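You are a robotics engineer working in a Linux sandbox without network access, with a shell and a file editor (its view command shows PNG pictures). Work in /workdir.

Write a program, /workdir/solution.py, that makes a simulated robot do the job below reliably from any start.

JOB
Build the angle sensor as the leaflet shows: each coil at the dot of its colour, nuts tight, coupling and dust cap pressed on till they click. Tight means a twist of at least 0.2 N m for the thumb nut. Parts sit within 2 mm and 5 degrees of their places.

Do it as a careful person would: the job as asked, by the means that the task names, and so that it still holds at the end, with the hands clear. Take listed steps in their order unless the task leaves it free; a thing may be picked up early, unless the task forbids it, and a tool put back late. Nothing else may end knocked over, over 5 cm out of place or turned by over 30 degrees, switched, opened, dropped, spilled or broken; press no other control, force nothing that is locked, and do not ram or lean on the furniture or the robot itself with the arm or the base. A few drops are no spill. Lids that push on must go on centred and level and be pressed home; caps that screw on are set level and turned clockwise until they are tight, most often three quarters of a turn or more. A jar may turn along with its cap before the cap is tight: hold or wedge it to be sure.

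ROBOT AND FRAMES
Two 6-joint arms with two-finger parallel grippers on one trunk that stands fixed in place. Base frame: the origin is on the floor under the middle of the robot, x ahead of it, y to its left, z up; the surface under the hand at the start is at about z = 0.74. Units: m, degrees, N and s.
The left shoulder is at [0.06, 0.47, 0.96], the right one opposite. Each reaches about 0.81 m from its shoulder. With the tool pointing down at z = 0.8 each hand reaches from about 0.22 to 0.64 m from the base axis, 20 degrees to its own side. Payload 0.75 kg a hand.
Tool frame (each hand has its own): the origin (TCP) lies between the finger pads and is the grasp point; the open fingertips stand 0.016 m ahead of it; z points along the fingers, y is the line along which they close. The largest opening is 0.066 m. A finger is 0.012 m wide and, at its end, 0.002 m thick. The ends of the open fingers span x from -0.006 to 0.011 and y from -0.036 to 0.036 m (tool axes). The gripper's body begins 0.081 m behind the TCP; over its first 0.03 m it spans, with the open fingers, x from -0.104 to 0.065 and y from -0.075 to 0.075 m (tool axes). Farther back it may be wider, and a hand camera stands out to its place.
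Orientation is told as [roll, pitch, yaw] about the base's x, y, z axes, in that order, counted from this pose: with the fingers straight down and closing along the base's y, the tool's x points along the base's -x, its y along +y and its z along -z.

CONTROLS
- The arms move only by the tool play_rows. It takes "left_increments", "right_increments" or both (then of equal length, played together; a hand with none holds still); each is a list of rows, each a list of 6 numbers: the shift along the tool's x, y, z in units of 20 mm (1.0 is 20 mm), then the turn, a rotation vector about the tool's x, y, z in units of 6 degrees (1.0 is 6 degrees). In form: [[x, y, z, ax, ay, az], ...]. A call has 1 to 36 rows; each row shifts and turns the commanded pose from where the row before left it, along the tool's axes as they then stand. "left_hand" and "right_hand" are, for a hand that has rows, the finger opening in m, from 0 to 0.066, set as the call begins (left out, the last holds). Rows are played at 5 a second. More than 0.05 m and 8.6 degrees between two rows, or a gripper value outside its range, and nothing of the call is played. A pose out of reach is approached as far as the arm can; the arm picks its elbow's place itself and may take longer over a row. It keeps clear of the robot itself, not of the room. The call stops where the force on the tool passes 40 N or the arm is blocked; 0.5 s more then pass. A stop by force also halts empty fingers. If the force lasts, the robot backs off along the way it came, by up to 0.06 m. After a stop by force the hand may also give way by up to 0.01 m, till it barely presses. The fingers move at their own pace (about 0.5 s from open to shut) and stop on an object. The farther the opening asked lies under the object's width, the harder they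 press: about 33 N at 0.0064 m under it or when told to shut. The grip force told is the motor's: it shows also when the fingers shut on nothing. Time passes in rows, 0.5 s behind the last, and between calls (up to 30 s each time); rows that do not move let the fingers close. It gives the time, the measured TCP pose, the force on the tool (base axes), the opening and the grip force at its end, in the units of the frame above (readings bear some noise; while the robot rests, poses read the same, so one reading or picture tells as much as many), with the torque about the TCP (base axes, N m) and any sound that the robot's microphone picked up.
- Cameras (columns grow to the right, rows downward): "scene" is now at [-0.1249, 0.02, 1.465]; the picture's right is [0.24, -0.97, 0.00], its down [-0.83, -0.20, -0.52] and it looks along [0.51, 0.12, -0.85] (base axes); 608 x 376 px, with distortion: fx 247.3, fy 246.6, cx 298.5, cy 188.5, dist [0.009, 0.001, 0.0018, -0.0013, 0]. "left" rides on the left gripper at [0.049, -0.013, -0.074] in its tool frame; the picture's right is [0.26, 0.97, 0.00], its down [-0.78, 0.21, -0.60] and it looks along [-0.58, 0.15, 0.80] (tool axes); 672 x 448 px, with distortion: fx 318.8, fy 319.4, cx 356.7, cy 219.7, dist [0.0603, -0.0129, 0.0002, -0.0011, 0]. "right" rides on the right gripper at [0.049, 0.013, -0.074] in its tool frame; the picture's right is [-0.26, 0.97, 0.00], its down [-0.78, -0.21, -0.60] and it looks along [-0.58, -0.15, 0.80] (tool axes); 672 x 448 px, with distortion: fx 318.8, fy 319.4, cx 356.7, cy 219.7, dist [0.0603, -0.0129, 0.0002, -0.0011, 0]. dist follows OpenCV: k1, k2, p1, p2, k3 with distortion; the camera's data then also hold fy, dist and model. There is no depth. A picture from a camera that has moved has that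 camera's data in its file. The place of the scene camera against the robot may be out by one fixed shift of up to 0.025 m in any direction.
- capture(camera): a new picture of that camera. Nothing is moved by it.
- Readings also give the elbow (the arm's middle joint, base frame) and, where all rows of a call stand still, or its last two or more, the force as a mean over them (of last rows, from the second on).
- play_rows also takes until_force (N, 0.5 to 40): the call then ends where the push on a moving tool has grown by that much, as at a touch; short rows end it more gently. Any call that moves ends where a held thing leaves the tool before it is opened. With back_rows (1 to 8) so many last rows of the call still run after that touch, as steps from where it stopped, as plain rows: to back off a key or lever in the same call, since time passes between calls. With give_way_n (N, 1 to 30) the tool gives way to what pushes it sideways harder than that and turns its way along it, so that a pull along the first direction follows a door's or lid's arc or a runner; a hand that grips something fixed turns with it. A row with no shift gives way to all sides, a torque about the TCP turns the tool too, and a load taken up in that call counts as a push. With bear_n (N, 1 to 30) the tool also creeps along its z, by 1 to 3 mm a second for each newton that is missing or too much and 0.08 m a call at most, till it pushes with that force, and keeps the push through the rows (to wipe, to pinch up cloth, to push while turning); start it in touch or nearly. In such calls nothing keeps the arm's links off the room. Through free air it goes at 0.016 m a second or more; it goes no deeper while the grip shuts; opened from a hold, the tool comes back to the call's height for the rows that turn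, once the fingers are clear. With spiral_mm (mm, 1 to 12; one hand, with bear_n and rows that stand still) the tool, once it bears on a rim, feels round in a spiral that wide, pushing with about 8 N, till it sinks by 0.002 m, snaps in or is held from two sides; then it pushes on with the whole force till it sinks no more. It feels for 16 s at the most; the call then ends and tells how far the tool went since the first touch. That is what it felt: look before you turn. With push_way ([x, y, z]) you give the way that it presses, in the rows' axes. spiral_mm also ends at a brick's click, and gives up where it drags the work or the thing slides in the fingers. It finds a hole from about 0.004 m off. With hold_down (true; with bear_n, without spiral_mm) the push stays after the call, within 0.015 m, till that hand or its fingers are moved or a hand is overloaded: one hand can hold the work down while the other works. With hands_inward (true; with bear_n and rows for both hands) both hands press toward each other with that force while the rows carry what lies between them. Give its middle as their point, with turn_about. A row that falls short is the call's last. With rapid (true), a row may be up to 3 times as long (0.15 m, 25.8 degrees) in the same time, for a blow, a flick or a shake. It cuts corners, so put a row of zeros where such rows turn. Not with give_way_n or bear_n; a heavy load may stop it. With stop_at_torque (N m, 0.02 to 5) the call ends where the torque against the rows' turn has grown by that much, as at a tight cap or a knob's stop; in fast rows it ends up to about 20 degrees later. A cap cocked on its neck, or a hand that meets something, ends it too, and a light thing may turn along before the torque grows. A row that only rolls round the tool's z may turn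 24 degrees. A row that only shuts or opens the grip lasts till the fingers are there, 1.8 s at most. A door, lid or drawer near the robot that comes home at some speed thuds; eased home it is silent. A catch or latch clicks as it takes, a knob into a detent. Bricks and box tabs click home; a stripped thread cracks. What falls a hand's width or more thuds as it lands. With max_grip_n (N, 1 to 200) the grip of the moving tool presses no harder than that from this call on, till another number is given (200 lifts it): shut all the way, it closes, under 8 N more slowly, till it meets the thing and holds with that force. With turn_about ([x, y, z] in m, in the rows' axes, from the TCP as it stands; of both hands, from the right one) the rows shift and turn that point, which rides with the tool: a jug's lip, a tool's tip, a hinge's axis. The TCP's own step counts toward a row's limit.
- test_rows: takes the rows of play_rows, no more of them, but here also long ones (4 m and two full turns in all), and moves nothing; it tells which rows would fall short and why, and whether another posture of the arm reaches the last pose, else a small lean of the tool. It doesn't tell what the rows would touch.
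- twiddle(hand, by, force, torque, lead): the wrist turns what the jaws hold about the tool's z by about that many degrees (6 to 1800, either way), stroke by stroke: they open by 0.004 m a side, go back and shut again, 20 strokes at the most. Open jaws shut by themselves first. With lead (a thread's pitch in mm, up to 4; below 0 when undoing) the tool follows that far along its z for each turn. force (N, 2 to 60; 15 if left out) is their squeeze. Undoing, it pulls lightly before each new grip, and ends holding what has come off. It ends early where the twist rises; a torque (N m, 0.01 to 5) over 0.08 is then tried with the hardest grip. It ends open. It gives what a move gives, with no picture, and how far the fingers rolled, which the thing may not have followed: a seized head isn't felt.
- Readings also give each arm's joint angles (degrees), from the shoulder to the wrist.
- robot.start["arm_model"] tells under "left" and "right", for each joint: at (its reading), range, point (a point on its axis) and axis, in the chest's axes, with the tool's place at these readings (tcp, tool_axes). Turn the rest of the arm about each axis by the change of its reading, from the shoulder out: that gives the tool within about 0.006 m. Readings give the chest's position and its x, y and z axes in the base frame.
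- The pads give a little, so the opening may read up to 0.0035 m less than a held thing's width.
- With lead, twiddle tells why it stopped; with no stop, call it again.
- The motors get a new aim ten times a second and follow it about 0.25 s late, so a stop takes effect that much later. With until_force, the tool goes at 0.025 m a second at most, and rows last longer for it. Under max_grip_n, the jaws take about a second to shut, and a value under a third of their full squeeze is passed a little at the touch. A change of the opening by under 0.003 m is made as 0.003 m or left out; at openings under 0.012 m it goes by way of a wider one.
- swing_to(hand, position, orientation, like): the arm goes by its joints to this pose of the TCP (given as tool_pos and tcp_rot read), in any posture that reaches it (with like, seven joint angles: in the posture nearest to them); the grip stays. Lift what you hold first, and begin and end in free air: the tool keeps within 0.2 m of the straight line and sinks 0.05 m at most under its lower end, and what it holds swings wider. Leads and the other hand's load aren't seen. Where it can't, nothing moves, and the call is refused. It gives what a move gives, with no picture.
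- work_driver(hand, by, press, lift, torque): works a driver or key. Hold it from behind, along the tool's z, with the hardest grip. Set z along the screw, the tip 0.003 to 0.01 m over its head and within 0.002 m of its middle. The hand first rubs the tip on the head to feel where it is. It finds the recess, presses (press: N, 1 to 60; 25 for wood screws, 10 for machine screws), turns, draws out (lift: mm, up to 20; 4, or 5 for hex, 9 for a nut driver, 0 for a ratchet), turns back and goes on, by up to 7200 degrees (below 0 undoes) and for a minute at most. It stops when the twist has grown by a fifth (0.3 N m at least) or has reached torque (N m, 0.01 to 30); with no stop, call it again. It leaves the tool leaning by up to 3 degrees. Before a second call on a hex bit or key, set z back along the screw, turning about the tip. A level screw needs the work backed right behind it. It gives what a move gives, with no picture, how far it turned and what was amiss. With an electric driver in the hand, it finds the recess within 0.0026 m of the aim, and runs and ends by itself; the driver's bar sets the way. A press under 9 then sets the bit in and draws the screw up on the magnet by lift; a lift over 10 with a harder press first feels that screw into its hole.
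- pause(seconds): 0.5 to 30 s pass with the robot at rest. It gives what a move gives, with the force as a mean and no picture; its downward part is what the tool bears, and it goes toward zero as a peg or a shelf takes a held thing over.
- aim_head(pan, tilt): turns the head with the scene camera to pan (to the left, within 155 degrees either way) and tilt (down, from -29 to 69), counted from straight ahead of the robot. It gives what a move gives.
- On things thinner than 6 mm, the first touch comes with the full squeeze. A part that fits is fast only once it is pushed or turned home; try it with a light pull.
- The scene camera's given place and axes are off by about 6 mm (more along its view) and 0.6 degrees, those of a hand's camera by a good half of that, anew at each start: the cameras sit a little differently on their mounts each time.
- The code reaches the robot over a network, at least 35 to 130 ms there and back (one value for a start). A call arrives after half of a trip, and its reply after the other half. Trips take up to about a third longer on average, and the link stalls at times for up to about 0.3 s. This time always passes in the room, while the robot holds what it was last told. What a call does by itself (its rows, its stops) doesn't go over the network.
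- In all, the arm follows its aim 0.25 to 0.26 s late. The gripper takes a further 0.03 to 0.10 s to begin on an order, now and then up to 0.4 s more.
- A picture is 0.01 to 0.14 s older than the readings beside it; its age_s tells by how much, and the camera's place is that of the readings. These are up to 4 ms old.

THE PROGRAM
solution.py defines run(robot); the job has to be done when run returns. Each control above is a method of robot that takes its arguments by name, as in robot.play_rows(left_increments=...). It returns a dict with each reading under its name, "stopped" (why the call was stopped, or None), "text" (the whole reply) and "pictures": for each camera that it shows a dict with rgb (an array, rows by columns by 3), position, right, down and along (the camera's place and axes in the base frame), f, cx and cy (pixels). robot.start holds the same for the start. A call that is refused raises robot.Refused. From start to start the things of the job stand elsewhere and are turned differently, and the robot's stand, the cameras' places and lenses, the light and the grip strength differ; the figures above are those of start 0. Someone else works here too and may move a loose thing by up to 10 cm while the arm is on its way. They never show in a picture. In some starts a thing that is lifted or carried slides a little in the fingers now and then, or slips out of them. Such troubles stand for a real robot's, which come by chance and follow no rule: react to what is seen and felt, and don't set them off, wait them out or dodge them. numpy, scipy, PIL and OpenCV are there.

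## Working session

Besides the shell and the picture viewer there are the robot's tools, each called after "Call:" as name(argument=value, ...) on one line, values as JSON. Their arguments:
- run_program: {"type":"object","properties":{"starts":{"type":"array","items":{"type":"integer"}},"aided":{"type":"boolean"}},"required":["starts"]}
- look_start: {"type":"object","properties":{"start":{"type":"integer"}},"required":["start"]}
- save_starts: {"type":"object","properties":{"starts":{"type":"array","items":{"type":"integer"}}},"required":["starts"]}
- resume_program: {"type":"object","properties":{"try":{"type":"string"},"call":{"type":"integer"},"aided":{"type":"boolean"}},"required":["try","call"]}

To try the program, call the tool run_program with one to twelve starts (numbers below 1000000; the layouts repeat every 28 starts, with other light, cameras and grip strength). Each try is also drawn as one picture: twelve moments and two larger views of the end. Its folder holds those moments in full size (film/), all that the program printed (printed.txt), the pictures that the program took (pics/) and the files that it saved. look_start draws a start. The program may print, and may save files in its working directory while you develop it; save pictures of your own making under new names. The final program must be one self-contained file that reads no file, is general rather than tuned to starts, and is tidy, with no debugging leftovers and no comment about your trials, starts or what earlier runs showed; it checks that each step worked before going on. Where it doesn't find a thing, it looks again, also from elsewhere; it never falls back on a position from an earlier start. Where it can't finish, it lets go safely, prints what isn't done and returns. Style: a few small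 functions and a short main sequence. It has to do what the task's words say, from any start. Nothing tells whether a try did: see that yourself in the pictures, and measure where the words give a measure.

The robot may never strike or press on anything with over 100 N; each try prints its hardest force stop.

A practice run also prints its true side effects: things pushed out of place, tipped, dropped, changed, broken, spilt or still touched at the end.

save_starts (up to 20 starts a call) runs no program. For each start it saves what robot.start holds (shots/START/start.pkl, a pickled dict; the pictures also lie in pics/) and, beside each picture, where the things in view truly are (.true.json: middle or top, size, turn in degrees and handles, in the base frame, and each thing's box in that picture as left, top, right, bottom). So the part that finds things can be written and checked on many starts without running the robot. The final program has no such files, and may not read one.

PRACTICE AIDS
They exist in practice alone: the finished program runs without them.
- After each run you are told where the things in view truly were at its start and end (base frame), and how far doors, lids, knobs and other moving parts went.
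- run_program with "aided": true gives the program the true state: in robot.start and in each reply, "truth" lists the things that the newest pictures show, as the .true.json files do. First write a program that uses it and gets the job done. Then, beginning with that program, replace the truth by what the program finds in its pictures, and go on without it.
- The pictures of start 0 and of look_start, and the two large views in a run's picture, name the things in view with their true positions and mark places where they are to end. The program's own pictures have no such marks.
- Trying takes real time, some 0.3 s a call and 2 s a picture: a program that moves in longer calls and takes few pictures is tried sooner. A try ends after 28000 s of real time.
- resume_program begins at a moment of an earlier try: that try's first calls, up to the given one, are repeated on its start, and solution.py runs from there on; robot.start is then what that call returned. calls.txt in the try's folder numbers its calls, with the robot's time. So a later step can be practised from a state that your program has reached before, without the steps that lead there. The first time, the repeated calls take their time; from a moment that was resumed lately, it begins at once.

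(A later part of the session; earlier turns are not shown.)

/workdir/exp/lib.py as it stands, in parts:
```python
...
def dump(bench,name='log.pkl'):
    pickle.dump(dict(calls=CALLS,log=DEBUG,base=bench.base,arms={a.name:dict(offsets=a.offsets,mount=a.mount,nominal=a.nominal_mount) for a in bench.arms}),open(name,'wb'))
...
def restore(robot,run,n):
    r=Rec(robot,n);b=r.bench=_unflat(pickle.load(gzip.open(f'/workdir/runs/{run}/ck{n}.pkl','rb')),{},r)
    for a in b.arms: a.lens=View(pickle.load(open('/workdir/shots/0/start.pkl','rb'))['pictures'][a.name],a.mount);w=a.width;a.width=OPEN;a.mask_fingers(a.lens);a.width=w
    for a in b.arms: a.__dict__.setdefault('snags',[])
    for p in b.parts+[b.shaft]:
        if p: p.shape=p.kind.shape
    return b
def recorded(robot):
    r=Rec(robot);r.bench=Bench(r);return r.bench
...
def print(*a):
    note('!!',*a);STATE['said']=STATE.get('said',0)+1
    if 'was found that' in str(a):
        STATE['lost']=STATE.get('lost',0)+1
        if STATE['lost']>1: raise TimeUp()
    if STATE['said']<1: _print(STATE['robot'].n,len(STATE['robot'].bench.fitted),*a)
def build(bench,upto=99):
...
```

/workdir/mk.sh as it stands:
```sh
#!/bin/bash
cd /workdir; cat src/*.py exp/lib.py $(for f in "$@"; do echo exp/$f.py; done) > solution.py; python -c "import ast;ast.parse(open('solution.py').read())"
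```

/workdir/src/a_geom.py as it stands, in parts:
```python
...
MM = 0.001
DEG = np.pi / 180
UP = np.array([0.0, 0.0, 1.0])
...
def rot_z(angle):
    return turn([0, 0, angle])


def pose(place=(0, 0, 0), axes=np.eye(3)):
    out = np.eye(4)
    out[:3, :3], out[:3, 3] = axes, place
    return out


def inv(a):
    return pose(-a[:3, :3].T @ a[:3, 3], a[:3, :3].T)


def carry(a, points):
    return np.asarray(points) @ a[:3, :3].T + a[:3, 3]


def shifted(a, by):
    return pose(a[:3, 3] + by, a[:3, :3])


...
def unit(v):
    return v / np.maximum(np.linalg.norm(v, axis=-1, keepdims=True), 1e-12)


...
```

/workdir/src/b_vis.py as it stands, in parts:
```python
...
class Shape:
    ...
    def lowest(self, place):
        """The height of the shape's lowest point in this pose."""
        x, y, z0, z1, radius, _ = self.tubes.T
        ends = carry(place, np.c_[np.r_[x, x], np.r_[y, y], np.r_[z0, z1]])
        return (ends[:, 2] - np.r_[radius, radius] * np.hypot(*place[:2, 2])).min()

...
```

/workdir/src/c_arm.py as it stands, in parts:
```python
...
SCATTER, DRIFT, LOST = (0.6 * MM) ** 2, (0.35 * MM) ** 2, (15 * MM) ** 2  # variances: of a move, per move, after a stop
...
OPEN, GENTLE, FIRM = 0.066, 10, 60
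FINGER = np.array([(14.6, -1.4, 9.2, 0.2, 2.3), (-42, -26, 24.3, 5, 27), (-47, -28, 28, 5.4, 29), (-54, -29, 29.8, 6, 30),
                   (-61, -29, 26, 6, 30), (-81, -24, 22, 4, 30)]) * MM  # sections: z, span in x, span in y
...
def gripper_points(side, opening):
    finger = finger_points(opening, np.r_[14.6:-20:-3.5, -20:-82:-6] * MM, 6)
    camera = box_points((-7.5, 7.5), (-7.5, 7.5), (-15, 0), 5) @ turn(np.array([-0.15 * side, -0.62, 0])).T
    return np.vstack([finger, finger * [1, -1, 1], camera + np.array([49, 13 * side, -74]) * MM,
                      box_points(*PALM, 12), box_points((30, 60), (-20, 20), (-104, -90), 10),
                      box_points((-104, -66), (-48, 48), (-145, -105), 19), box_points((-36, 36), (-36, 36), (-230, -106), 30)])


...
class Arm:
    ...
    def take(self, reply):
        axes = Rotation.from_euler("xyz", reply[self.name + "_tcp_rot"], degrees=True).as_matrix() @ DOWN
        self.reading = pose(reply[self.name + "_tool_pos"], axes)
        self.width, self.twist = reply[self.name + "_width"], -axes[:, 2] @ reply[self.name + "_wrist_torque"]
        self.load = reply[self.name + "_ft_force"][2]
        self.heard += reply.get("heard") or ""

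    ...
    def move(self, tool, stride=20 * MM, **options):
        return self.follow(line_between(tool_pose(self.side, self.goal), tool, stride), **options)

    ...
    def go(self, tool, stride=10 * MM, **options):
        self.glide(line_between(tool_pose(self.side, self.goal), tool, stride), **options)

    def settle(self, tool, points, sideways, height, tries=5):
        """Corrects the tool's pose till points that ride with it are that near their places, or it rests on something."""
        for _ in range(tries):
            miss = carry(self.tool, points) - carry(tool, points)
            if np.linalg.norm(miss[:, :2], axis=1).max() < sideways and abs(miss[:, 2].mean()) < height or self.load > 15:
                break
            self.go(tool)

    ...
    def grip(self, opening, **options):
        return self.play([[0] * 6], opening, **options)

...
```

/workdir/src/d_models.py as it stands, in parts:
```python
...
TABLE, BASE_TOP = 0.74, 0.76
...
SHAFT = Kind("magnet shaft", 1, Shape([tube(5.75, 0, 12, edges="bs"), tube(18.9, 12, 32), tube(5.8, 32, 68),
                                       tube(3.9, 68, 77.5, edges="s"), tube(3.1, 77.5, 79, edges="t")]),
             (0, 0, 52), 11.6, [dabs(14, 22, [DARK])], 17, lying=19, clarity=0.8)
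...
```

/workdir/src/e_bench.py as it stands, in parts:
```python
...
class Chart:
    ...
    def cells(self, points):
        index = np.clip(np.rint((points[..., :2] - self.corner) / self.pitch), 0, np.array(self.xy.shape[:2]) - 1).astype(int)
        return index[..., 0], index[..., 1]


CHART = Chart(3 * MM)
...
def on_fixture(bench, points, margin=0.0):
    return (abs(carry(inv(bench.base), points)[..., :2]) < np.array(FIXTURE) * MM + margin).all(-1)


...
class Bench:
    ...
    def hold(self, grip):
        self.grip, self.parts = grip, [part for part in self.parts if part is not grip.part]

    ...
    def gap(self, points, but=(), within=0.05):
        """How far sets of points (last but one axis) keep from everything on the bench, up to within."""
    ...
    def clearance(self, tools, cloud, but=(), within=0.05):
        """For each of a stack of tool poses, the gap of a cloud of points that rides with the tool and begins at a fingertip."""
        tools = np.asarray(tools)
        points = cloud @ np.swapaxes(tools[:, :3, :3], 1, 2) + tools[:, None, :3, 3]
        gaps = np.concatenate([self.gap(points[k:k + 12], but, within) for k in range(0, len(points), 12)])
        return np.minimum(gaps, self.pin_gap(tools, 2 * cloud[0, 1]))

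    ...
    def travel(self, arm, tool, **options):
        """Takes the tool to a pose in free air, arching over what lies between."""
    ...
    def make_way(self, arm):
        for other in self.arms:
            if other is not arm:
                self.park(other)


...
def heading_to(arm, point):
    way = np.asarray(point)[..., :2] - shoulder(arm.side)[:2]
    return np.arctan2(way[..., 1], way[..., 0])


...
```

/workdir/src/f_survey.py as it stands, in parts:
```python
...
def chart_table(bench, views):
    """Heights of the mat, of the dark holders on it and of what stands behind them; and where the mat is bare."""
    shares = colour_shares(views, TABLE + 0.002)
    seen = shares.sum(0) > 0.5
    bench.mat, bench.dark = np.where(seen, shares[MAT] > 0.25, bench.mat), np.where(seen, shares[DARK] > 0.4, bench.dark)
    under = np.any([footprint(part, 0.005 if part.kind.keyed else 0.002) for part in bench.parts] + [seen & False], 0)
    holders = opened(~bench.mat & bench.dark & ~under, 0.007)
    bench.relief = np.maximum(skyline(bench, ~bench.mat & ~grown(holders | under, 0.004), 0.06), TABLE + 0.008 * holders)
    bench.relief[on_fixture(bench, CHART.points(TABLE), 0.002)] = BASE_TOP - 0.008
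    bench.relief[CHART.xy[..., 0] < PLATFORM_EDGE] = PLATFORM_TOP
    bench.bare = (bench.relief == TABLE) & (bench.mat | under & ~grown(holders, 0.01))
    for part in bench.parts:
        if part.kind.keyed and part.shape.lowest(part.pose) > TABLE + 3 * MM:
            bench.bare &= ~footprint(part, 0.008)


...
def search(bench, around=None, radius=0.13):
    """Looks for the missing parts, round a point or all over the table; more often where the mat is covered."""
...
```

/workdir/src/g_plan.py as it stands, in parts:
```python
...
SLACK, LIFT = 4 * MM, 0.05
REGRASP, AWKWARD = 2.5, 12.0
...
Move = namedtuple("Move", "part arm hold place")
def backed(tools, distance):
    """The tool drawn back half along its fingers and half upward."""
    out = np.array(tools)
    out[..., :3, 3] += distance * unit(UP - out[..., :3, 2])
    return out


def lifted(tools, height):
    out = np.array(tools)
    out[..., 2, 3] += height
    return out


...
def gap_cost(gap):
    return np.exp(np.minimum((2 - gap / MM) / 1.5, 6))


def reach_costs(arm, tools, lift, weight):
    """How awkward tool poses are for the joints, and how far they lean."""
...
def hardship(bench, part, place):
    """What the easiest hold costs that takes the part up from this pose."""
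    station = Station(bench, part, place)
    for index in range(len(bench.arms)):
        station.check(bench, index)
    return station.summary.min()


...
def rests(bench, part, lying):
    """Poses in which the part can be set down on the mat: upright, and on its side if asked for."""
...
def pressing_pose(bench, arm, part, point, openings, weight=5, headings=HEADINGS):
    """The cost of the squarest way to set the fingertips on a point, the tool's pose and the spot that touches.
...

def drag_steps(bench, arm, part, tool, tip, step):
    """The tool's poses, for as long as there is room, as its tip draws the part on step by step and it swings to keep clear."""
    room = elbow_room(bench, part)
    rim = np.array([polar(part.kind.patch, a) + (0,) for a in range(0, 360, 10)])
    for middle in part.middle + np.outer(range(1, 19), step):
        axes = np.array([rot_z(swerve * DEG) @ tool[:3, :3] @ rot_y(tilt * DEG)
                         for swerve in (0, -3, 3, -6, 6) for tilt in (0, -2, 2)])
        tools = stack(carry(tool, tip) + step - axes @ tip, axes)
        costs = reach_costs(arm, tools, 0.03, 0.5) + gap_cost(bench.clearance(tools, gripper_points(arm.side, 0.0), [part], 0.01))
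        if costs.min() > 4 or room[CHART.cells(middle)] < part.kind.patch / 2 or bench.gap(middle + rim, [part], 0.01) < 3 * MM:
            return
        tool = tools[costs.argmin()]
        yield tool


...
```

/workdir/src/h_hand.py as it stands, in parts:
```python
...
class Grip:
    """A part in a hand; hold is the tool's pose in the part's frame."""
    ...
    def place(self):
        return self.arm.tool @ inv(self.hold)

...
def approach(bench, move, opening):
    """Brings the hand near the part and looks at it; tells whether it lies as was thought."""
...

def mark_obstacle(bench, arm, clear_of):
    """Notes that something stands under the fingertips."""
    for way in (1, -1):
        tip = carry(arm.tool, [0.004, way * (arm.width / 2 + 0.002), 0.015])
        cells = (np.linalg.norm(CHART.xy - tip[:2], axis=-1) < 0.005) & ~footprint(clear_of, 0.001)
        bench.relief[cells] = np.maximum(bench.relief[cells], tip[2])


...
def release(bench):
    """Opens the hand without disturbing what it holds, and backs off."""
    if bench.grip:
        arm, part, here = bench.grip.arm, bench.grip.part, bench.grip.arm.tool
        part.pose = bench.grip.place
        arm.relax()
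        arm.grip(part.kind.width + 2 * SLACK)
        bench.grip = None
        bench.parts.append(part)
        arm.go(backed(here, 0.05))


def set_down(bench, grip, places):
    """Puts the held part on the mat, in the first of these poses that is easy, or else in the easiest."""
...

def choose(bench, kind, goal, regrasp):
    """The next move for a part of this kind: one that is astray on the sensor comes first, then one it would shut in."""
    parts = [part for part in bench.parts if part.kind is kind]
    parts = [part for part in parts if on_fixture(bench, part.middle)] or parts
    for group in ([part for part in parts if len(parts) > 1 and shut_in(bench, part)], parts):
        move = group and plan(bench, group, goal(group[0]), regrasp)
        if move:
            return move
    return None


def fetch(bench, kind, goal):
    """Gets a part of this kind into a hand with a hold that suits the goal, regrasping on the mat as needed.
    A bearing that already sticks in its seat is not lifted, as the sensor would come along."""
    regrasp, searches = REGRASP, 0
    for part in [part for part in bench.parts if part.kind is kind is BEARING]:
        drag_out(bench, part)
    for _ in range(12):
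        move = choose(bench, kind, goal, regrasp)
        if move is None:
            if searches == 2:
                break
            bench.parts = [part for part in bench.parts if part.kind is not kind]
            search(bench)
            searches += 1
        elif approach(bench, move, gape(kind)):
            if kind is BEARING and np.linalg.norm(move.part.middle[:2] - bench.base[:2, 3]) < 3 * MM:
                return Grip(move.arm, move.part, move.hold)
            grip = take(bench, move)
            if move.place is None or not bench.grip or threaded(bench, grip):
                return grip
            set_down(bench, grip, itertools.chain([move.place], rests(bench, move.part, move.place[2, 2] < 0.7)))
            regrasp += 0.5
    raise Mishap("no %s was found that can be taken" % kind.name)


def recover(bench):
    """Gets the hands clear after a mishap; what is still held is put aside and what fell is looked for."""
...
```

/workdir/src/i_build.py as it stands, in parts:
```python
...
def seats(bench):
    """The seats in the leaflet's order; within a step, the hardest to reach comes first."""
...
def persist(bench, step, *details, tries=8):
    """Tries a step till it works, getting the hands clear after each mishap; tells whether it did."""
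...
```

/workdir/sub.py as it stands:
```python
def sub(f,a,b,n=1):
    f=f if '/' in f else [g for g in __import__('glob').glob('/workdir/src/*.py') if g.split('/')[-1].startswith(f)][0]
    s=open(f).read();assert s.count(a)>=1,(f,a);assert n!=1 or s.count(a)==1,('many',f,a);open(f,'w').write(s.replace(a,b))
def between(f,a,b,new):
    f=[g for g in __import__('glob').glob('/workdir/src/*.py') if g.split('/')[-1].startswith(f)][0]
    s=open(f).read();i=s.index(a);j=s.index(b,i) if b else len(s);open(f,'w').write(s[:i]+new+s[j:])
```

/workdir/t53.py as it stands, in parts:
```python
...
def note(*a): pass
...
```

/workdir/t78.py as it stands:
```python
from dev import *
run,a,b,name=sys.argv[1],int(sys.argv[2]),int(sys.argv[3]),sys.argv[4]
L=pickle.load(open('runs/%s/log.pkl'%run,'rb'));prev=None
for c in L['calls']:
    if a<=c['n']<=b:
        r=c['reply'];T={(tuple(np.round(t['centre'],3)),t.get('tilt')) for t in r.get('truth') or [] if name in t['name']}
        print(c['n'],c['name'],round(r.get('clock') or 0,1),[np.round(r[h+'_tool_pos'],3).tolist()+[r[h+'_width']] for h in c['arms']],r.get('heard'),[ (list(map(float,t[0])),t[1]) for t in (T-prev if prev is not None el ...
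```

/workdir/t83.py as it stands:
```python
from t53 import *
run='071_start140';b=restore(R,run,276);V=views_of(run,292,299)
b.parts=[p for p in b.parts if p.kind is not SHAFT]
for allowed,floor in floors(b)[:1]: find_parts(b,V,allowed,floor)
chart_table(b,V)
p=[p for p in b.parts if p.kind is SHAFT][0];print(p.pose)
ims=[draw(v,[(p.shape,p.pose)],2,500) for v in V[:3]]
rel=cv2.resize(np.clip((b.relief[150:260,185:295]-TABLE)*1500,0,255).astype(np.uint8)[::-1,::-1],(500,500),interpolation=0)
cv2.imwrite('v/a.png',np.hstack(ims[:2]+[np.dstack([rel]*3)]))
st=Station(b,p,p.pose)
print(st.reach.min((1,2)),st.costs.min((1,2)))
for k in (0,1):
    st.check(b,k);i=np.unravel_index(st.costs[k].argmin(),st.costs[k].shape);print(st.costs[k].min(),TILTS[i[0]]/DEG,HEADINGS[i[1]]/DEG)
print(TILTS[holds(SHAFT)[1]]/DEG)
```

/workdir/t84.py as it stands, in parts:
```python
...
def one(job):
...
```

```bash
cd /workdir && cat exp/drop.py | head -60; cat > ed.py <<'E'
from sub import *
sub('f',"part.kind.keyed and part.shape.lowest(part.pose) > TABLE + 3 * MM","part.kind.keyed and part.pose[2, 3] > TABLE + 3 * MM")
sub('g','''def drag_steps(''','''def pushes(bench, part):
    """Ways to swing a lying part round with a push on one end: their cost, the arm and the tool's first and last pose."""
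    ends = carry(part.pose, np.outer([0.12, 0.88], part.kind.height * UP))
    for (end, pivot), way in itertools.product((ends, ends[::-1]), (1, -1)):
        aside = way * unit(np.cross(UP, end - pivot))
        swung = pose(pivot, rot_z(way * 30 * DEG)) @ pose(-pivot) @ part.pose
        then = min(hardship(bench, part, swung), AWKWARD / 2) + gap_cost(bench.gap(carry(swung, part.shape.points) + 4 * MM * UP, [part]))
        for arm in bench.arms:
            cost, tool, tip = pressing_pose(bench, arm, None, end - (part.kind.width / 2 + 0.012) * aside - 3 * MM * UP, (0.0, 0.0), 0.5)
            last = shifted(tool, (8 * MM + 0.4 * part.kind.height) * aside)[None]
            cost += reach_costs(arm, last, 0.03, 0) + gap_cost(bench.clearance(last, gripper_points(arm.side, 0.0), [part], 0.01))
            yield cost[0] + then, arm, tool, last[0]


def drag_steps(''')
sub('h','''def mark_obstacle(''','''def swing_round(bench, part):
    """Pushes a part that lies on its side where no hold suits it into another position."""
    cost, arm, first, last = min(pushes(bench, part), key=lambda push: push[0])
    note("swing", cost, arm.name, first[:3, 3] / MM, last[:3, 3] / MM)
    if cost < 1.5 * AWKWARD:
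        bench.make_way(arm)
        bench.travel(arm, backed(first, 0.03), opening=0.0)
        arm.go(first, 6 * MM)
        arm.settle(first, [FINGER[0, 0] * UP], 2 * MM, 1.5 * MM)
        arm.move(last, 3 * MM)
        arm.go(lifted(last, 0.03))


def mark_obstacle(''')
sub('h','''            bench.parts = [part for part in bench.parts if part.kind is not kind]
            search(bench)
''','''            for part in [part for part in bench.parts if part.kind is kind]:
                if abs(part.pose[2, 2]) < 0.5 and not on_fixture(bench, part.middle):
                    swing_round(bench, part)
            bench.parts = [part for part in bench.parts if part.kind is not kind]
            search(bench)
''')
E
python ed.py; cat >> t83.py <<'E'
for c,a,f,l in pushes(b,p): print(c,a.name,f[:3,3]*1000,l[:3,3]*1000,np.degrees(np.arccos(-f[2,2])))
E
python t83.py | tail -8
cat > t87.py <<'E'
import t84
from t84 import *
import dev
t84.ONLY=[]
old=dev.plan
def plan2(b,P,g,r):
    m=old(b,P,g,r);print(m is not None,[round(float(c[0]),1) for c in pushes(b,P[0])],np.degrees(np.arctan2(P[0].pose[1,2],P[0].pose[0,2])));return m
t84.plan=plan2
for j in (('067_start38',340,149),('071_start135',373,290),('067_start130',338,1082),('067_start150',354,1130),('067_start38',365,1150),('067_start150',150,123),('071_start136',216,305)): print(one(j))
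E
python t87.py
```

```text
def run(robot):
    best=[]
    for line in open('/workdir/exp/drop.txt').read().strip().split('\n'):
        run_,n,*rest=line.split()
        bench=restore(robot,run_,int(n))
        best.append((sum(np.linalg.norm(a.reading[:3,3]-robot.start[a.name+'_tool_pos']) for a in bench.arms),line))
    run_,n,upto,*rest=min(best)[1].split()
    bench=restore(robot,run_,int(n));G=globals();real=G['slide_on'];plans=[tuple(map(float,r.split(','))) for r in rest];done=set()
    def fake(fitting):
        if fitting.seat.kind in done: return real(fitting)
        done.add(fitting.seat.kind);x,y,yaw=plans.pop(0)
        pass_over_shaft(fitting);fitting.hover(fitting.seat.gate+4*MM)
        c=carry(fitting.home,fitting.holes).mean(0)
        fitting.arm.go(pose(c+np.r_[x*MM,y*MM,fitting.seat.gate+3*MM],rot_z(yaw*DEG))@pose(-c)@fitting.home)
        fitting.arm.grip(fitting.seat.kind.width+.01);fitting.arm.go(lifted(fitting.arm.tool,.05));fitting.arm.grip(0)
        raise Mishap('dropped on purpose')
    G['slide_on']=fake
    build(bench,int(upto))
56.90579488095724 left [563.96  18.5  766.9 ] [563.07 -21.09 766.9 ] 50.00000000000001
28.95250610531927 right [563.26   4.64 773.5 ] [562.37 -34.95 773.5 ] 45.0
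23.357691040582278 left [563.24 -24.31 773.5 ] [564.13  15.28 773.5 ] 45.00000000000001
24.123812279819017 right [562.31 -38.67 766.9 ] [563.2    0.92 766.9 ] 50.00000000000001
inf left [637.36 -30.54 767.19] [638.24   9.05 767.19] 50.00000000000001
inf right [618.81 -36.66 768.14] [619.7    2.93 768.14] 45.00000000000001
inf left [622.02   9.98 773.32] [621.13 -29.61 773.32] 50.00000000000001
inf right [638.15   5.05 767.19] [637.27 -34.54 767.19] 50.00000000000001
False [inf, inf, inf, inf, inf, inf, inf, inf] 71.63679819676867
('067_start38', 340, 149, 'spacer', 90, array([0.68, 0.09]), array([ 0.16, -0.01]), 0.74, False)
False [inf, inf, 11.9, inf, 7.6, inf, 9.3, inf] -170.4473497688247
('071_start135', 373, 290, 'spacer', 90, array([0.67, 0.09]), array([0.15, 0.04]), 0.74, False)
False [inf, 8.1, inf, 15.6, inf, inf, inf, 417.0] 85.35599385900656
('067_start130', 338, 1082, 'spacer', 90, array([ 0.62, -0.03]), array([ 0.15, -0.08]), 0.74, False)
False [inf, inf, inf, inf, inf, 13.5, inf, 27.8] -85.44857976680424
('067_start150', 354, 1130, 'spacer', 90, array([ 0.63, -0.04]), array([ 0.11, -0.14]), 0.74, False)
False [12.2, inf, 7.5, inf, 8.7, inf, 56.6, inf] -81.27503672206393
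('067_start38', 365, 1150, 'spacer', 90, array([0.69, 0.15]), array([0.17, 0.04]), 0.74, False)
False [409.5, inf, 52.6, inf, 412.9, inf, 409.5, inf] -66.86359687805222
('067_start150', 150, 123, 'red coil', 90, array([0.54, 0.45]), array([0.02, 0.35]), 0.74, False)
False [46.5, 87.2, 413.7, 414.2, 813.1, 813.3, 15.7, 63.3] 51.56851693445781
('071_start136', 216, 305, 'blue coil', 90, array([0.22, 0.09]), array([-0.2 ,  0.04]), 0.74, False)
```

```bash
cd /workdir && cat > ed.py <<'E'
from sub import *
sub('g',"end - (part.kind.width / 2 + 0.012) * aside","end - (part.kind.lying + 0.012) * aside")
E
python ed.py; python t83.py | tail -8
```

```text
13.121362213495821 left [564.69  22.68 773.84] [563.81 -16.91 773.84] 40.00000000000001
9.101913337706161 right [564.51  19.14 773.84] [563.62 -20.45 773.84] 40.00000000000001
10.323635218083329 left [563.46 -39.11 773.84] [564.35   0.48 773.84] 39.999999999999986
4.303372115776128 right [564.43 -42.   774.04] [565.31  -2.41 774.04] 34.999999999999986
inf left [637.06 -43.74 767.19] [637.95  -4.15 767.19] 50.00000000000001
inf right [622.11 -45.4  773.79] [623.    -5.81 773.79] 45.00000000000001
inf left [622.84  23.79 773.32] [621.96 -15.8  773.32] 50.000000000000014
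inf right [638.45  18.25 767.19] [637.56 -21.34 767.19] 50.00000000000001
```

```bash
cd /workdir && cat > exp/res2.py <<'E'
def run(robot):
    run_,n,upto,x,y=open('/workdir/exp/res2.txt').read().split()
    bench=restore(robot,run_,int(n));r=bench.robot.pause(seconds=.5)
    for a in bench.arms: a.take(r);a.goal,a.command,a.doubt=a.joints,a.reading,np.full(6,LOST)
    kind=seats(bench)[len(bench.fitted)].kind
    bench.parts=[p for p in bench.parts if p.kind is not kind];search(bench,np.array([float(x),float(y),TABLE]))
    build(bench,int(upto))
E
echo "071_start140 276 8 0.59 0" > exp/res2.txt; ./mk.sh res2
```

```text
(no output)
```

Call:
resume_program(try="071_start140", call=299, aided=true)

```text
start 140: the program ran to its end; ended at 765 s after 223 calls; force stops 0; side effects: none; picture: runs/072_start140/film.png
truly, at the start (base frame, m): coil middle [0.328, 0.26, 0.759], turned 67.0 degrees; coil middle [0.262, 0.366, 0.753], turned -124.0 degrees; coil middle [0.266, 0.177, 0.759], turned -90.0 degrees; coil middle [0.418, 0.148, 0.753], turned 80.0 degrees; coil middle [0.247, 0.225, 0.753], turned 107.0 degrees; coil middle [0.317, 0.411, 0.753], turned -1.0 degrees; ball bearing middle [0.517, -0.137, 0.745], turned -89.0 degrees; ball bearing middle [0.573, -0.11, 0.745], turned 113.0 degrees; magnet shaft middle [0.578, 0.025, 0.779], turned -77.0 degrees; spacer middle [0.544, 0.114, 0.759], turned -112.0 degrees; spacer middle [0.472, -0.169, 0.759], turned 136.0 degrees; spacer middle [0.612, 0.326, 0.759], turned 155.0 degrees; round circuit board middle [0.302, -0.296, 0.763], turned -155.0 degrees; end plate middle [0.491, -0.318, 0.751], turned 96.0 degrees; thumb nut middle [0.273, 0.082, 0.747], turned -62.0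 degrees; thumb nut middle [0.241, 0.006, 0.747], turned -85.0 degrees
truly, at the end (base frame, m): coil middle [0.42, 0.04, 0.773], turned 71.0 degrees; coil middle [0.455, -0.02, 0.773], turned 121.0 degrees; coil middle [0.455, 0.02, 0.773], turned 136.0 degrees; coil middle [0.42, -0.04, 0.773], turned -27.0 degrees; coil middle [0.385, 0.02, 0.773], turned 148.0 degrees; coil middle [0.385, -0.02, 0.773], turned -166.0 degrees; ball bearing middle [0.42, 0.0, 0.765], turned -159.0 degrees; ball bearing middle [0.573, -0.11, 0.745], turned 113.0 degrees; magnet shaft middle [0.611, 0.063, 0.759], turned 81.0 degrees; spacer middle [0.544, 0.114, 0.759], turned -112.0 degrees; spacer middle [0.472, -0.169, 0.759], turned 136.0 degrees; spacer middle [0.612, 0.326, 0.759], turned 155.0 degrees; round circuit board middle [0.302, -0.296, 0.763], turned -155.0 degrees; end plate middle [0.491, -0.318, 0.751], turned 96.0 degrees; thumb nut middle [0.273, 0.082, 0.747], turned -62.0 degrees; thumb nut middle [0.241, 0.006, 0.747], turned -85.0 degrees
TIME UP
fitted 7 cpu 14 rss [285, 225]
```

```bash
cd /workdir && grep -v travel runs/072_start140/notes.txt; python t78.py 072_start140 299 522 "magnet shaft" | head -40
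```

```text
289 found magnet shaft 0.7 [597.6,-10.8,758.1] 89
289 ===== 7 magnet shaft t 485 cpu 3 rss [180,98]
289 swing 3.8 right [565.7,-42.1,772.9] [566.4,-2.5,772.9]
342 found magnet shaft 0.73 [599.1,20.3,758.0] 89
342 swing 8.26 left [566.6,-8.8,772.9] [568.1,30.8,772.9]
395 found magnet shaft 0.77 [602.8,39.2,758.2] 89
395 !! Trying again: no magnet shaft was found that can be taken
395 swing 2.58 left [578.3,74.7,773.0] [571.8,35.6,773.0]
447 found magnet shaft 0.71 [603.4,14.8,758.0] 90
447 swing 9.99 right [571.0,-18.2,773.0] [571.2,21.4,773.0]
499 found magnet shaft 0.87 [611.0,61.4,759.0] 87
499 !! Trying again: no magnet shaft was found that can be taken
299 capture 0 [] None [([0.6, 0.021, 0.759], 90)]
300 play_rows 508.2 [[0.526, 0.417, 0.948, 0.066]] None []
301 capture 0 [] None []
302 play_rows 510.6 [[0.284, 0.407, 1.0, 0.066]] None []
303 capture 0 [] None []
304 play_rows 512.3 [[0.266, 0.367, 0.95, 0.066]] None []
305 capture 0 [] None []
306 play_rows 515.5 [[0.588, 0.21, 0.948, 0.066]] None []
307 capture 0 [] None []
308 play_rows 518.1 [[0.394, 0.226, 0.95, 0.066]] None []
309 capture 0 [] None []
310 play_rows 520.2 [[0.536, 0.122, 0.998, 0.066]] None []
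311 capture 0 [] None []
312 play_rows 521.8 [[0.537, 0.119, 0.949, 0.066]] None []
313 capture 0 [] None []
314 play_rows 524.4 [[0.26, 0.26, 0.95, 0.066]] None []
315 capture 0 [] None []
316 play_rows 526.1 [[0.286, 0.126, 0.947, 0.066]] None []
317 capture 0 [] None []
318 play_rows 529.1 [[0.25, 0.039, 0.95, 0.066]] None []
319 capture 0 [] None []
320 play_rows 530.3 [[0.225, 0.093, 1.0, 0.066]] None []
321 capture 0 [] None []
322 play_rows 534.6 [[0.281, 0.459, 1.02, 0.066]] None []
323 play_rows 537.0 [[0.537, -0.449, 0.945, 0.066]] None []
324 capture 0 [] None []
325 play_rows 538.6 [[0.527, -0.369, 0.948, 0.066]] None []
326 capture 0 [] None []
327 play_rows 540.8 [[0.504, -0.285, 0.948, 0.066]] None []
328 capture 0 [] None []
329 play_rows 543.4 [[0.27, -0.345, 1.0, 0.066]] None []
330 capture 0 [] None []
331 play_rows 546.2 [[0.514, -0.183, 0.947, 0.066]] None []
332 capture 0 [] None []
333 play_rows 548.4 [[0.286, -0.269, 0.949, 0.066]] None []
334 capture 0 [] None []
335 play_rows 549.4 [[0.243, -0.31, 0.951, 0.066]] None []
336 capture 0 [] None []
337 play_rows 551.8 [[0.413, -0.15, 0.943, 0.066]] None []
338 capture 0 [] None []Exception ignored on flushing sys.stdout:
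BrokenPipeError: [Errno 32] Broken pipe
```

```bash
cd /workdir && cat > ed.py <<'E'
from sub import *
between('g','def pushes(','def drag_steps(','''def pushes(bench, part):
    """Ways to roll a lying part aside with the fingertips: their cost, the arm, and the tool's first and last pose."""
    middle = carry(part.pose, part.kind.paint[0][0].mean(0))
    for arm, way in itertools.product(bench.arms, (1, -1)):
        aside = way * unit(np.cross(UP, part.pose[:3, 2]))
        cost, tool, _ = pressing_pose(bench, arm, None, middle - (part.kind.lying + 0.012) * aside - MM * UP, (0.0, 0.0), 0.5)
        for distance in np.arange(0.02, 0.13, 0.02):
            rolled, last = shifted(part.pose, distance * aside), shifted(tool, (distance + 6 * MM) * aside)[None]
            gaps = [bench.clearance(last, gripper_points(arm.side, 0.0), [part])[0],
                    bench.gap(carry(lifted(rolled, 5 * MM), part.shape.points), [part])]
            cost = max(cost, reach_costs(arm, last, 0.03, 0.5)[0] + gap_cost(min(gaps)))
            if cost < AWKWARD and bench.top[CHART.cells(middle + (distance + 0.04) * aside)]:
                yield cost + min(hardship(bench, part, rolled), 2 * AWKWARD), arm, tool, last[0]


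''')
between('h','def swing_round(','def mark_obstacle(','''def roll_out(bench, part):
    """Rolls a part that lies on its side where no hold suits it to another place, if it can be pushed."""
    for _, arm, first, last in sorted(pushes(bench, part), key=lambda push: push[0])[:1]:
        note("roll", _, arm.name, first[:3, 3] / MM, last[:3, 3] / MM)
        bench.make_way(arm)
        bench.travel(arm, backed(first, 0.03), opening=0.0)
        arm.go(first, 6 * MM)
        arm.settle(first, [FINGER[0, 0] * UP], 2 * MM, 1.5 * MM)
        arm.move(last, 4 * MM)
        arm.go(lifted(last, 0.03))


''')
sub('h','swing_round(bench, part)','roll_out(bench, part)')
E
python ed.py; python t83.py | tail -n +9; python t87.py; ./mk.sh res2
```

```text
26.208835511808843 left [577.48  22.71 775.9 ] [576.9   -3.29 775.9 ] 39.99999999999999
26.208835511808843 left [577.48  22.71 775.9 ] [576.45 -23.28 775.9 ] 39.99999999999999
24.526969495210217 right [576.94 -42.28 776.11] [577.52 -16.29 776.11] 34.999999999999986
30.378573199512495 right [576.94 -42.28 776.11] [577.97   3.71 776.11] 34.999999999999986
35.281984285910006 right [575.48  18.48 775.56] [574.9   -7.51 775.56] 45.00000000000001
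False [] 71.63679819676867
('067_start38', 340, 149, 'spacer', 90, array([0.68, 0.09]), array([ 0.16, -0.01]), 0.74, False)
False [26.7] -170.4473497688247
('071_start135', 373, 290, 'spacer', 90, array([0.67, 0.09]), array([0.15, 0.04]), 0.74, False)
False [] 85.35599385900656
('067_start130', 338, 1082, 'spacer', 90, array([ 0.62, -0.03]), array([ 0.15, -0.08]), 0.74, False)
False [30.9] -85.44857976680424
('067_start150', 354, 1130, 'spacer', 90, array([ 0.63, -0.04]), array([ 0.11, -0.14]), 0.74, False)
False [35.3, 17.5, 14.5] -81.27503672206393
('067_start38', 365, 1150, 'spacer', 90, array([0.69, 0.15]), array([0.17, 0.04]), 0.74, False)
False [] -66.86359687805222
('067_start150', 150, 123, 'red coil', 90, array([0.54, 0.45]), array([0.02, 0.35]), 0.74, False)
False [] 51.56851693445781
('071_start136', 216, 305, 'blue coil', 90, array([0.22, 0.09]), array([-0.2 ,  0.04]), 0.74, False)
```

```bash
cd /workdir && cat > ed.py <<'E'
from sub import *
between('g','def pushes(','def drag_steps(','')
between('h','def roll_out(','def mark_obstacle(','')
sub('h','roll_out(bench, part)','haul_in(bench, part)')
sub('h','''def choose(''','''def haul_in(bench, part):
    """Pinches a lying part that no proper hold suits in whatever way it can be reached, and lays it on a free spot."""
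    centre, wide = carry(part.pose, part.kind.paint[0][0].mean(0)) - 3 * MM * UP, min(part.kind.height + 0.018, OPEN)
    poses = {arm: pressing_pose(bench, arm, None, centre, (wide, wide), 0.5) for arm in bench.arms}
    arm = min(poses, key=lambda a: poses[a][0])
    cost, tool, tip = poses[arm]
    note("haul", cost, arm.name, int(np.arccos(-tool[2, 2]) / DEG), int(np.arcsin(abs(tool[:3, 1] @ part.pose[:3, 2])) / DEG))
    if cost < AWKWARD and approach(bench, Move(part, arm, inv(part.pose) @ tool, None), wide):
        arm.go(tool, 5 * MM)
        arm.settle(tool, [tip], 1.5 * MM, MM, 3)
        arm.grip(0, max_grip_n=FIRM if part.kind is SHAFT else GENTLE)
        note("hauled", arm.width / MM)
        bench.hold(Grip(arm, part, inv(part.pose) @ arm.tool))
        arm.go(lifted(tool, LIFT))
        set_down(bench, bench.grip, [place for place in rests(bench, part, True) if place[2, 2] < 0.5])


def choose(''')
sub('h','''        arm.grip(part.kind.width + 2 * SLACK)
        bench.grip = None''','''        arm.grip(max(arm.width, part.kind.width) + 2 * SLACK)
        bench.grip = None''')
E
python ed.py; sed -i '$d' t83.py; cat > t87.py <<'E'
import t84
from t84 import *
import dev
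t84.ONLY=[]
old=dev.plan;dev.approach=lambda *a:False;dev.note=lambda *a:a[0]=='haul' and print(a)
def plan2(b,P,g,r):
    haul_in(b,P[0])
t84.plan=plan2
for j in (('067_start38',340,149),('071_start135',373,290),('067_start130',338,1082),('067_start150',354,1130),('067_start38',365,1150),('067_start150',150,123),('071_start136',216,305)): print(one(j))
E
python t87.py; ./mk.sh res2
```

```text
('haul', np.float64(160.08557881896937), 'left', 50, 88)
('067_start38', 340, 149, 'spacer', 90, array([0.68, 0.09]), array([ 0.16, -0.01]), 0.74, False)
('haul', np.float64(1.2382736469668374), 'left', 50, 47)
('071_start135', 373, 290, 'spacer', 90, array([0.67, 0.09]), array([0.15, 0.04]), 0.74, False)
('haul', np.float64(1.3315892424705442), 'right', 50, 55)
('067_start130', 338, 1082, 'spacer', 90, array([ 0.62, -0.03]), array([ 0.15, -0.08]), 0.74, False)
('haul', np.float64(1.2659265748264172), 'right', 50, 64)
('067_start150', 354, 1130, 'spacer', 90, array([ 0.63, -0.04]), array([ 0.11, -0.14]), 0.74, False)
('haul', np.float64(0.9975740633657137), 'left', 45, 51)
('067_start38', 365, 1150, 'spacer', 90, array([0.69, 0.15]), array([0.17, 0.04]), 0.74, False)
('haul', np.float64(0.06871192353529029), 'left', 4, 89)
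('067_start150', 150, 123, 'red coil', 90, array([0.54, 0.45]), array([0.02, 0.35]), 0.74, False)
('haul', np.float64(0.2574587969950734), 'left', 15, 66)
('071_start136', 216, 305, 'blue coil', 90, array([0.22, 0.09]), array([-0.2 ,  0.04]), 0.74, False)
```

Call:
resume_program(try="071_start140", call=299, aided=true)

```text
start 140: the program ran to its end; ended at 604 s after 106 calls; force stops 0; side effects: none; picture: runs/073_start140/film.png
truly, at the start (base frame, m): coil middle [0.328, 0.26, 0.759], turned 67.0 degrees; coil middle [0.262, 0.366, 0.753], turned -124.0 degrees; coil middle [0.266, 0.177, 0.759], turned -90.0 degrees; coil middle [0.418, 0.148, 0.753], turned 80.0 degrees; coil middle [0.247, 0.225, 0.753], turned 107.0 degrees; coil middle [0.317, 0.411, 0.753], turned -1.0 degrees; ball bearing middle [0.517, -0.137, 0.745], turned -89.0 degrees; ball bearing middle [0.573, -0.11, 0.745], turned 113.0 degrees; magnet shaft middle [0.578, 0.025, 0.779], turned -77.0 degrees; spacer middle [0.544, 0.114, 0.759], turned -112.0 degrees; spacer middle [0.472, -0.169, 0.759], turned 136.0 degrees; spacer middle [0.612, 0.326, 0.759], turned 155.0 degrees; round circuit board middle [0.302, -0.296, 0.763], turned -155.0 degrees; end plate middle [0.491, -0.318, 0.751], turned 96.0 degrees; thumb nut middle [0.273, 0.082, 0.747], turned -62.0 degrees; thumb nut middle [0.241, 0.006, 0.747], turned -85.0 degrees
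truly, at the end (base frame, m): coil middle [0.42, 0.04, 0.773], turned 71.0 degrees; coil middle [0.455, -0.02, 0.773], turned 121.0 degrees; coil middle [0.455, 0.02, 0.773], turned 136.0 degrees; coil middle [0.42, -0.04, 0.773], turned -27.0 degrees; coil middle [0.385, 0.02, 0.773], turned 148.0 degrees; coil middle [0.385, -0.02, 0.773], turned -166.0 degrees; ball bearing middle [0.573, -0.11, 0.745], turned 113.0 degrees; magnet shaft middle [0.42, 0.0, 0.8], turned -18.0 degrees; spacer middle [0.544, 0.114, 0.759], turned -112.0 degrees; spacer middle [0.472, -0.169, 0.759], turned 136.0 degrees; spacer middle [0.612, 0.326, 0.759], turned 155.0 degrees; round circuit board middle [0.302, -0.296, 0.763], turned -155.0 degrees; end plate middle [0.491, -0.318, 0.751], turned 96.0 degrees; thumb nut middle [0.273, 0.082, 0.747], turned -62.0 degrees; thumb nut middle [0.241, 0.006, 0.747], turned -85.0 degrees; thumb nut middle [0.248, -0.043, 0.747], turned -32.0 degrees
fitted 8 cpu 10 rss [281, 187]
```

```bash
cd /workdir && grep -v travel runs/073_start140/notes.txt; python t78.py 073_start140 289 400 "magnet shaft" | grep -v "\[\]$"
```

```text
289 found magnet shaft 0.69 [597.9,-10.7,758.2] 89
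289 ===== 7 magnet shaft t 485 cpu 3 rss [182,99]
289 haul 0.44 right 45 53
291 loose 0.69 0 [-1.0,-1.5,1.5,0.6,0.3,0.3]
296 hauled 33.6
299 held 0.26 112 [1.2,-3.7,-5.5,-3.0,3.8,-4.2]
357 found magnet shaft 0.58 [380.0,-184.0,758.6] 90
357 route magnet shaft 1 right 3.95 45.0 1.2 2.7572672
357 route magnet shaft 1 right 3.95 45.0 1.2 2.7572672
359 loose 0.66 0 [1.1,0.4,-0.5,-0.9,-1.9,-1.5]
366 gripped 10.8 [0.3,-0.7,-0.0] q3 75.98
368 held 0.65 151 [-0.1,0.6,-0.2,-0.2,0.8,0.3]
371 held 0.58 150 [-0.2,-0.3,0.3,0.4,-1.5,-0.5]
371 sensor 0.66 461 [0.0,-0.2,-0.3,0.1,-0.2,0.0]
371   true-mine [-0.1,0.4,-0.9] tilt 0 1.5
374  peck 0 [-0.9,0.2] -0.0 dz -5.9
375 lower [0.5,0.8,0.9]
376 held 0.59 147 [0.1,-0.0,-1.3,-0.1,2.9,0.4]
376 sensor 0.64 619 [0.0,-0.3,-0.0,0.1,-0.2,-0.0]
376   true-mine [-0.1,0.4,-0.8] tilt 0 2.4
381 sensor 0.71 398 [0.1,-0.1,0.1,-0.1,-0.2,-0.1]
381 SEATED? 0.78 108 [-0.1,0.4,0.1,0.4,0.1,0.0] free 0.78 108 [-0.1,0.4,0.2,0.4,0.1,0.0] true [0.1,-0.0,-0.6] 0
289 capture 0 [] None [([0.599, -0.009, 0.759], 90)]
296 play_rows 497.1 [[0.573, -0.002, 0.776, 0.0336]] None [([0.6, -0.01, 0.759], 91)]
297 play_rows 498.6 [[0.57, -0.005, 0.814, 0.0232]] None [([0.595, -0.02, 0.791], 88)]
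298 play_rows 501.3 [[0.352, -0.146, 0.823, 0.0232]] None [([0.373, -0.177, 0.807], 64)]
299 capture 0 [] None [([0.373, -0.178, 0.807], 64)]
300 play_rows 503.1 [[0.351, -0.148, 0.784, 0.0232]] None [([0.373, -0.179, 0.769], 64)]
303 play_rows 505.3 [[0.352, -0.147, 0.784, 0.0232]] None [([0.373, -0.178, 0.769], 64)]
304 play_rows 506.1 [[0.352, -0.147, 0.783, 0.0232]] None [([0.374, -0.178, 0.769], 64)]
306 play_rows 508.2 [[0.354, -0.145, 0.783, 0.0232]] None [([0.375, -0.177, 0.769], 65)]
308 play_rows 510.1 [[0.353, -0.146, 0.782, 0.0316]] None [([0.376, -0.18, 0.767], 70)]
309 play_rows 511.6 [[0.342, -0.15, 0.824, 0.0312]] None [([0.382, -0.184, 0.759], 90)]
367 play_rows 581.6 [[0.4, -0.197, 0.807, 0.0108]] None [([0.382, -0.185, 0.805], 90)]
369 play_rows 587.0 [[0.412, -0.003, 0.889, 0.0108]] None [([0.419, 0.0, 0.868], 1)]
370 play_rows 589.3 [[0.412, -0.001, 0.838, 0.0108]] None [([0.42, 0.001, 0.816], 0)]
372 play_rows 590.2 [[0.41, -0.002, 0.833, 0.0108]] None [([0.418, 0.0, 0.811], 1)]
373 play_rows 591.1 [[0.412, -0.002, 0.834, 0.0108]] None [([0.42, 0.0, 0.812], 2)]
374 play_rows 594.3 [[0.411, -0.002, 0.824, 0.0108]] None [([0.42, 0.0, 0.803], 1)]
375 play_rows 595.3 [[0.411, -0.002, 0.822, 0.0108]] None [([0.42, 0.001, 0.801], 0)]
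377 play_rows 596.3 [[0.412, -0.001, 0.822, 0.0108]] None [([0.42, 0.001, 0.801], 1)]
378 play_rows 597.3 [[0.412, -0.002, 0.822, 0.02]] None [([0.42, 0.0, 0.8], 0)]
```

```bash
cd /workdir && cat > exp/haul.py <<'E'
def run(robot):
    bench=recorded(robot);G=globals();plain=G['pressing_pose'];rng=np.random.default_rng(1)
    try:
        persist(bench,look_round,tries=3);t0=time.time()
        def skew(bench,arm,part,point,openings,weight):
            return plain(bench,arm,part,point,openings,-0.5,heading_to(arm,point)+np.array([rng.uniform(-1,1)]))
        G['pressing_pose']=skew
        while time.time()-t0<8*60:
            parts=[p for p in bench.parts if abs(p.pose[2,2])<.5]
            if not parts: break
            part=parts[rng.integers(len(parts))];was=part.middle
            try:
                haul_in(bench,part)
                if part in bench.parts: bench.parts.remove(part)
                search(bench,part.middle,.08);note('RESULT',part.kind.name,was/MM,part.middle/MM,bench.parts[-1].middle/MM)
            except Mishap as e:
                note('!!',e)
                with contextlib.suppress(Mishap): recover(bench)
    finally: dump(bench)
E
./mk.sh haul
```

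```text
(no output)
```

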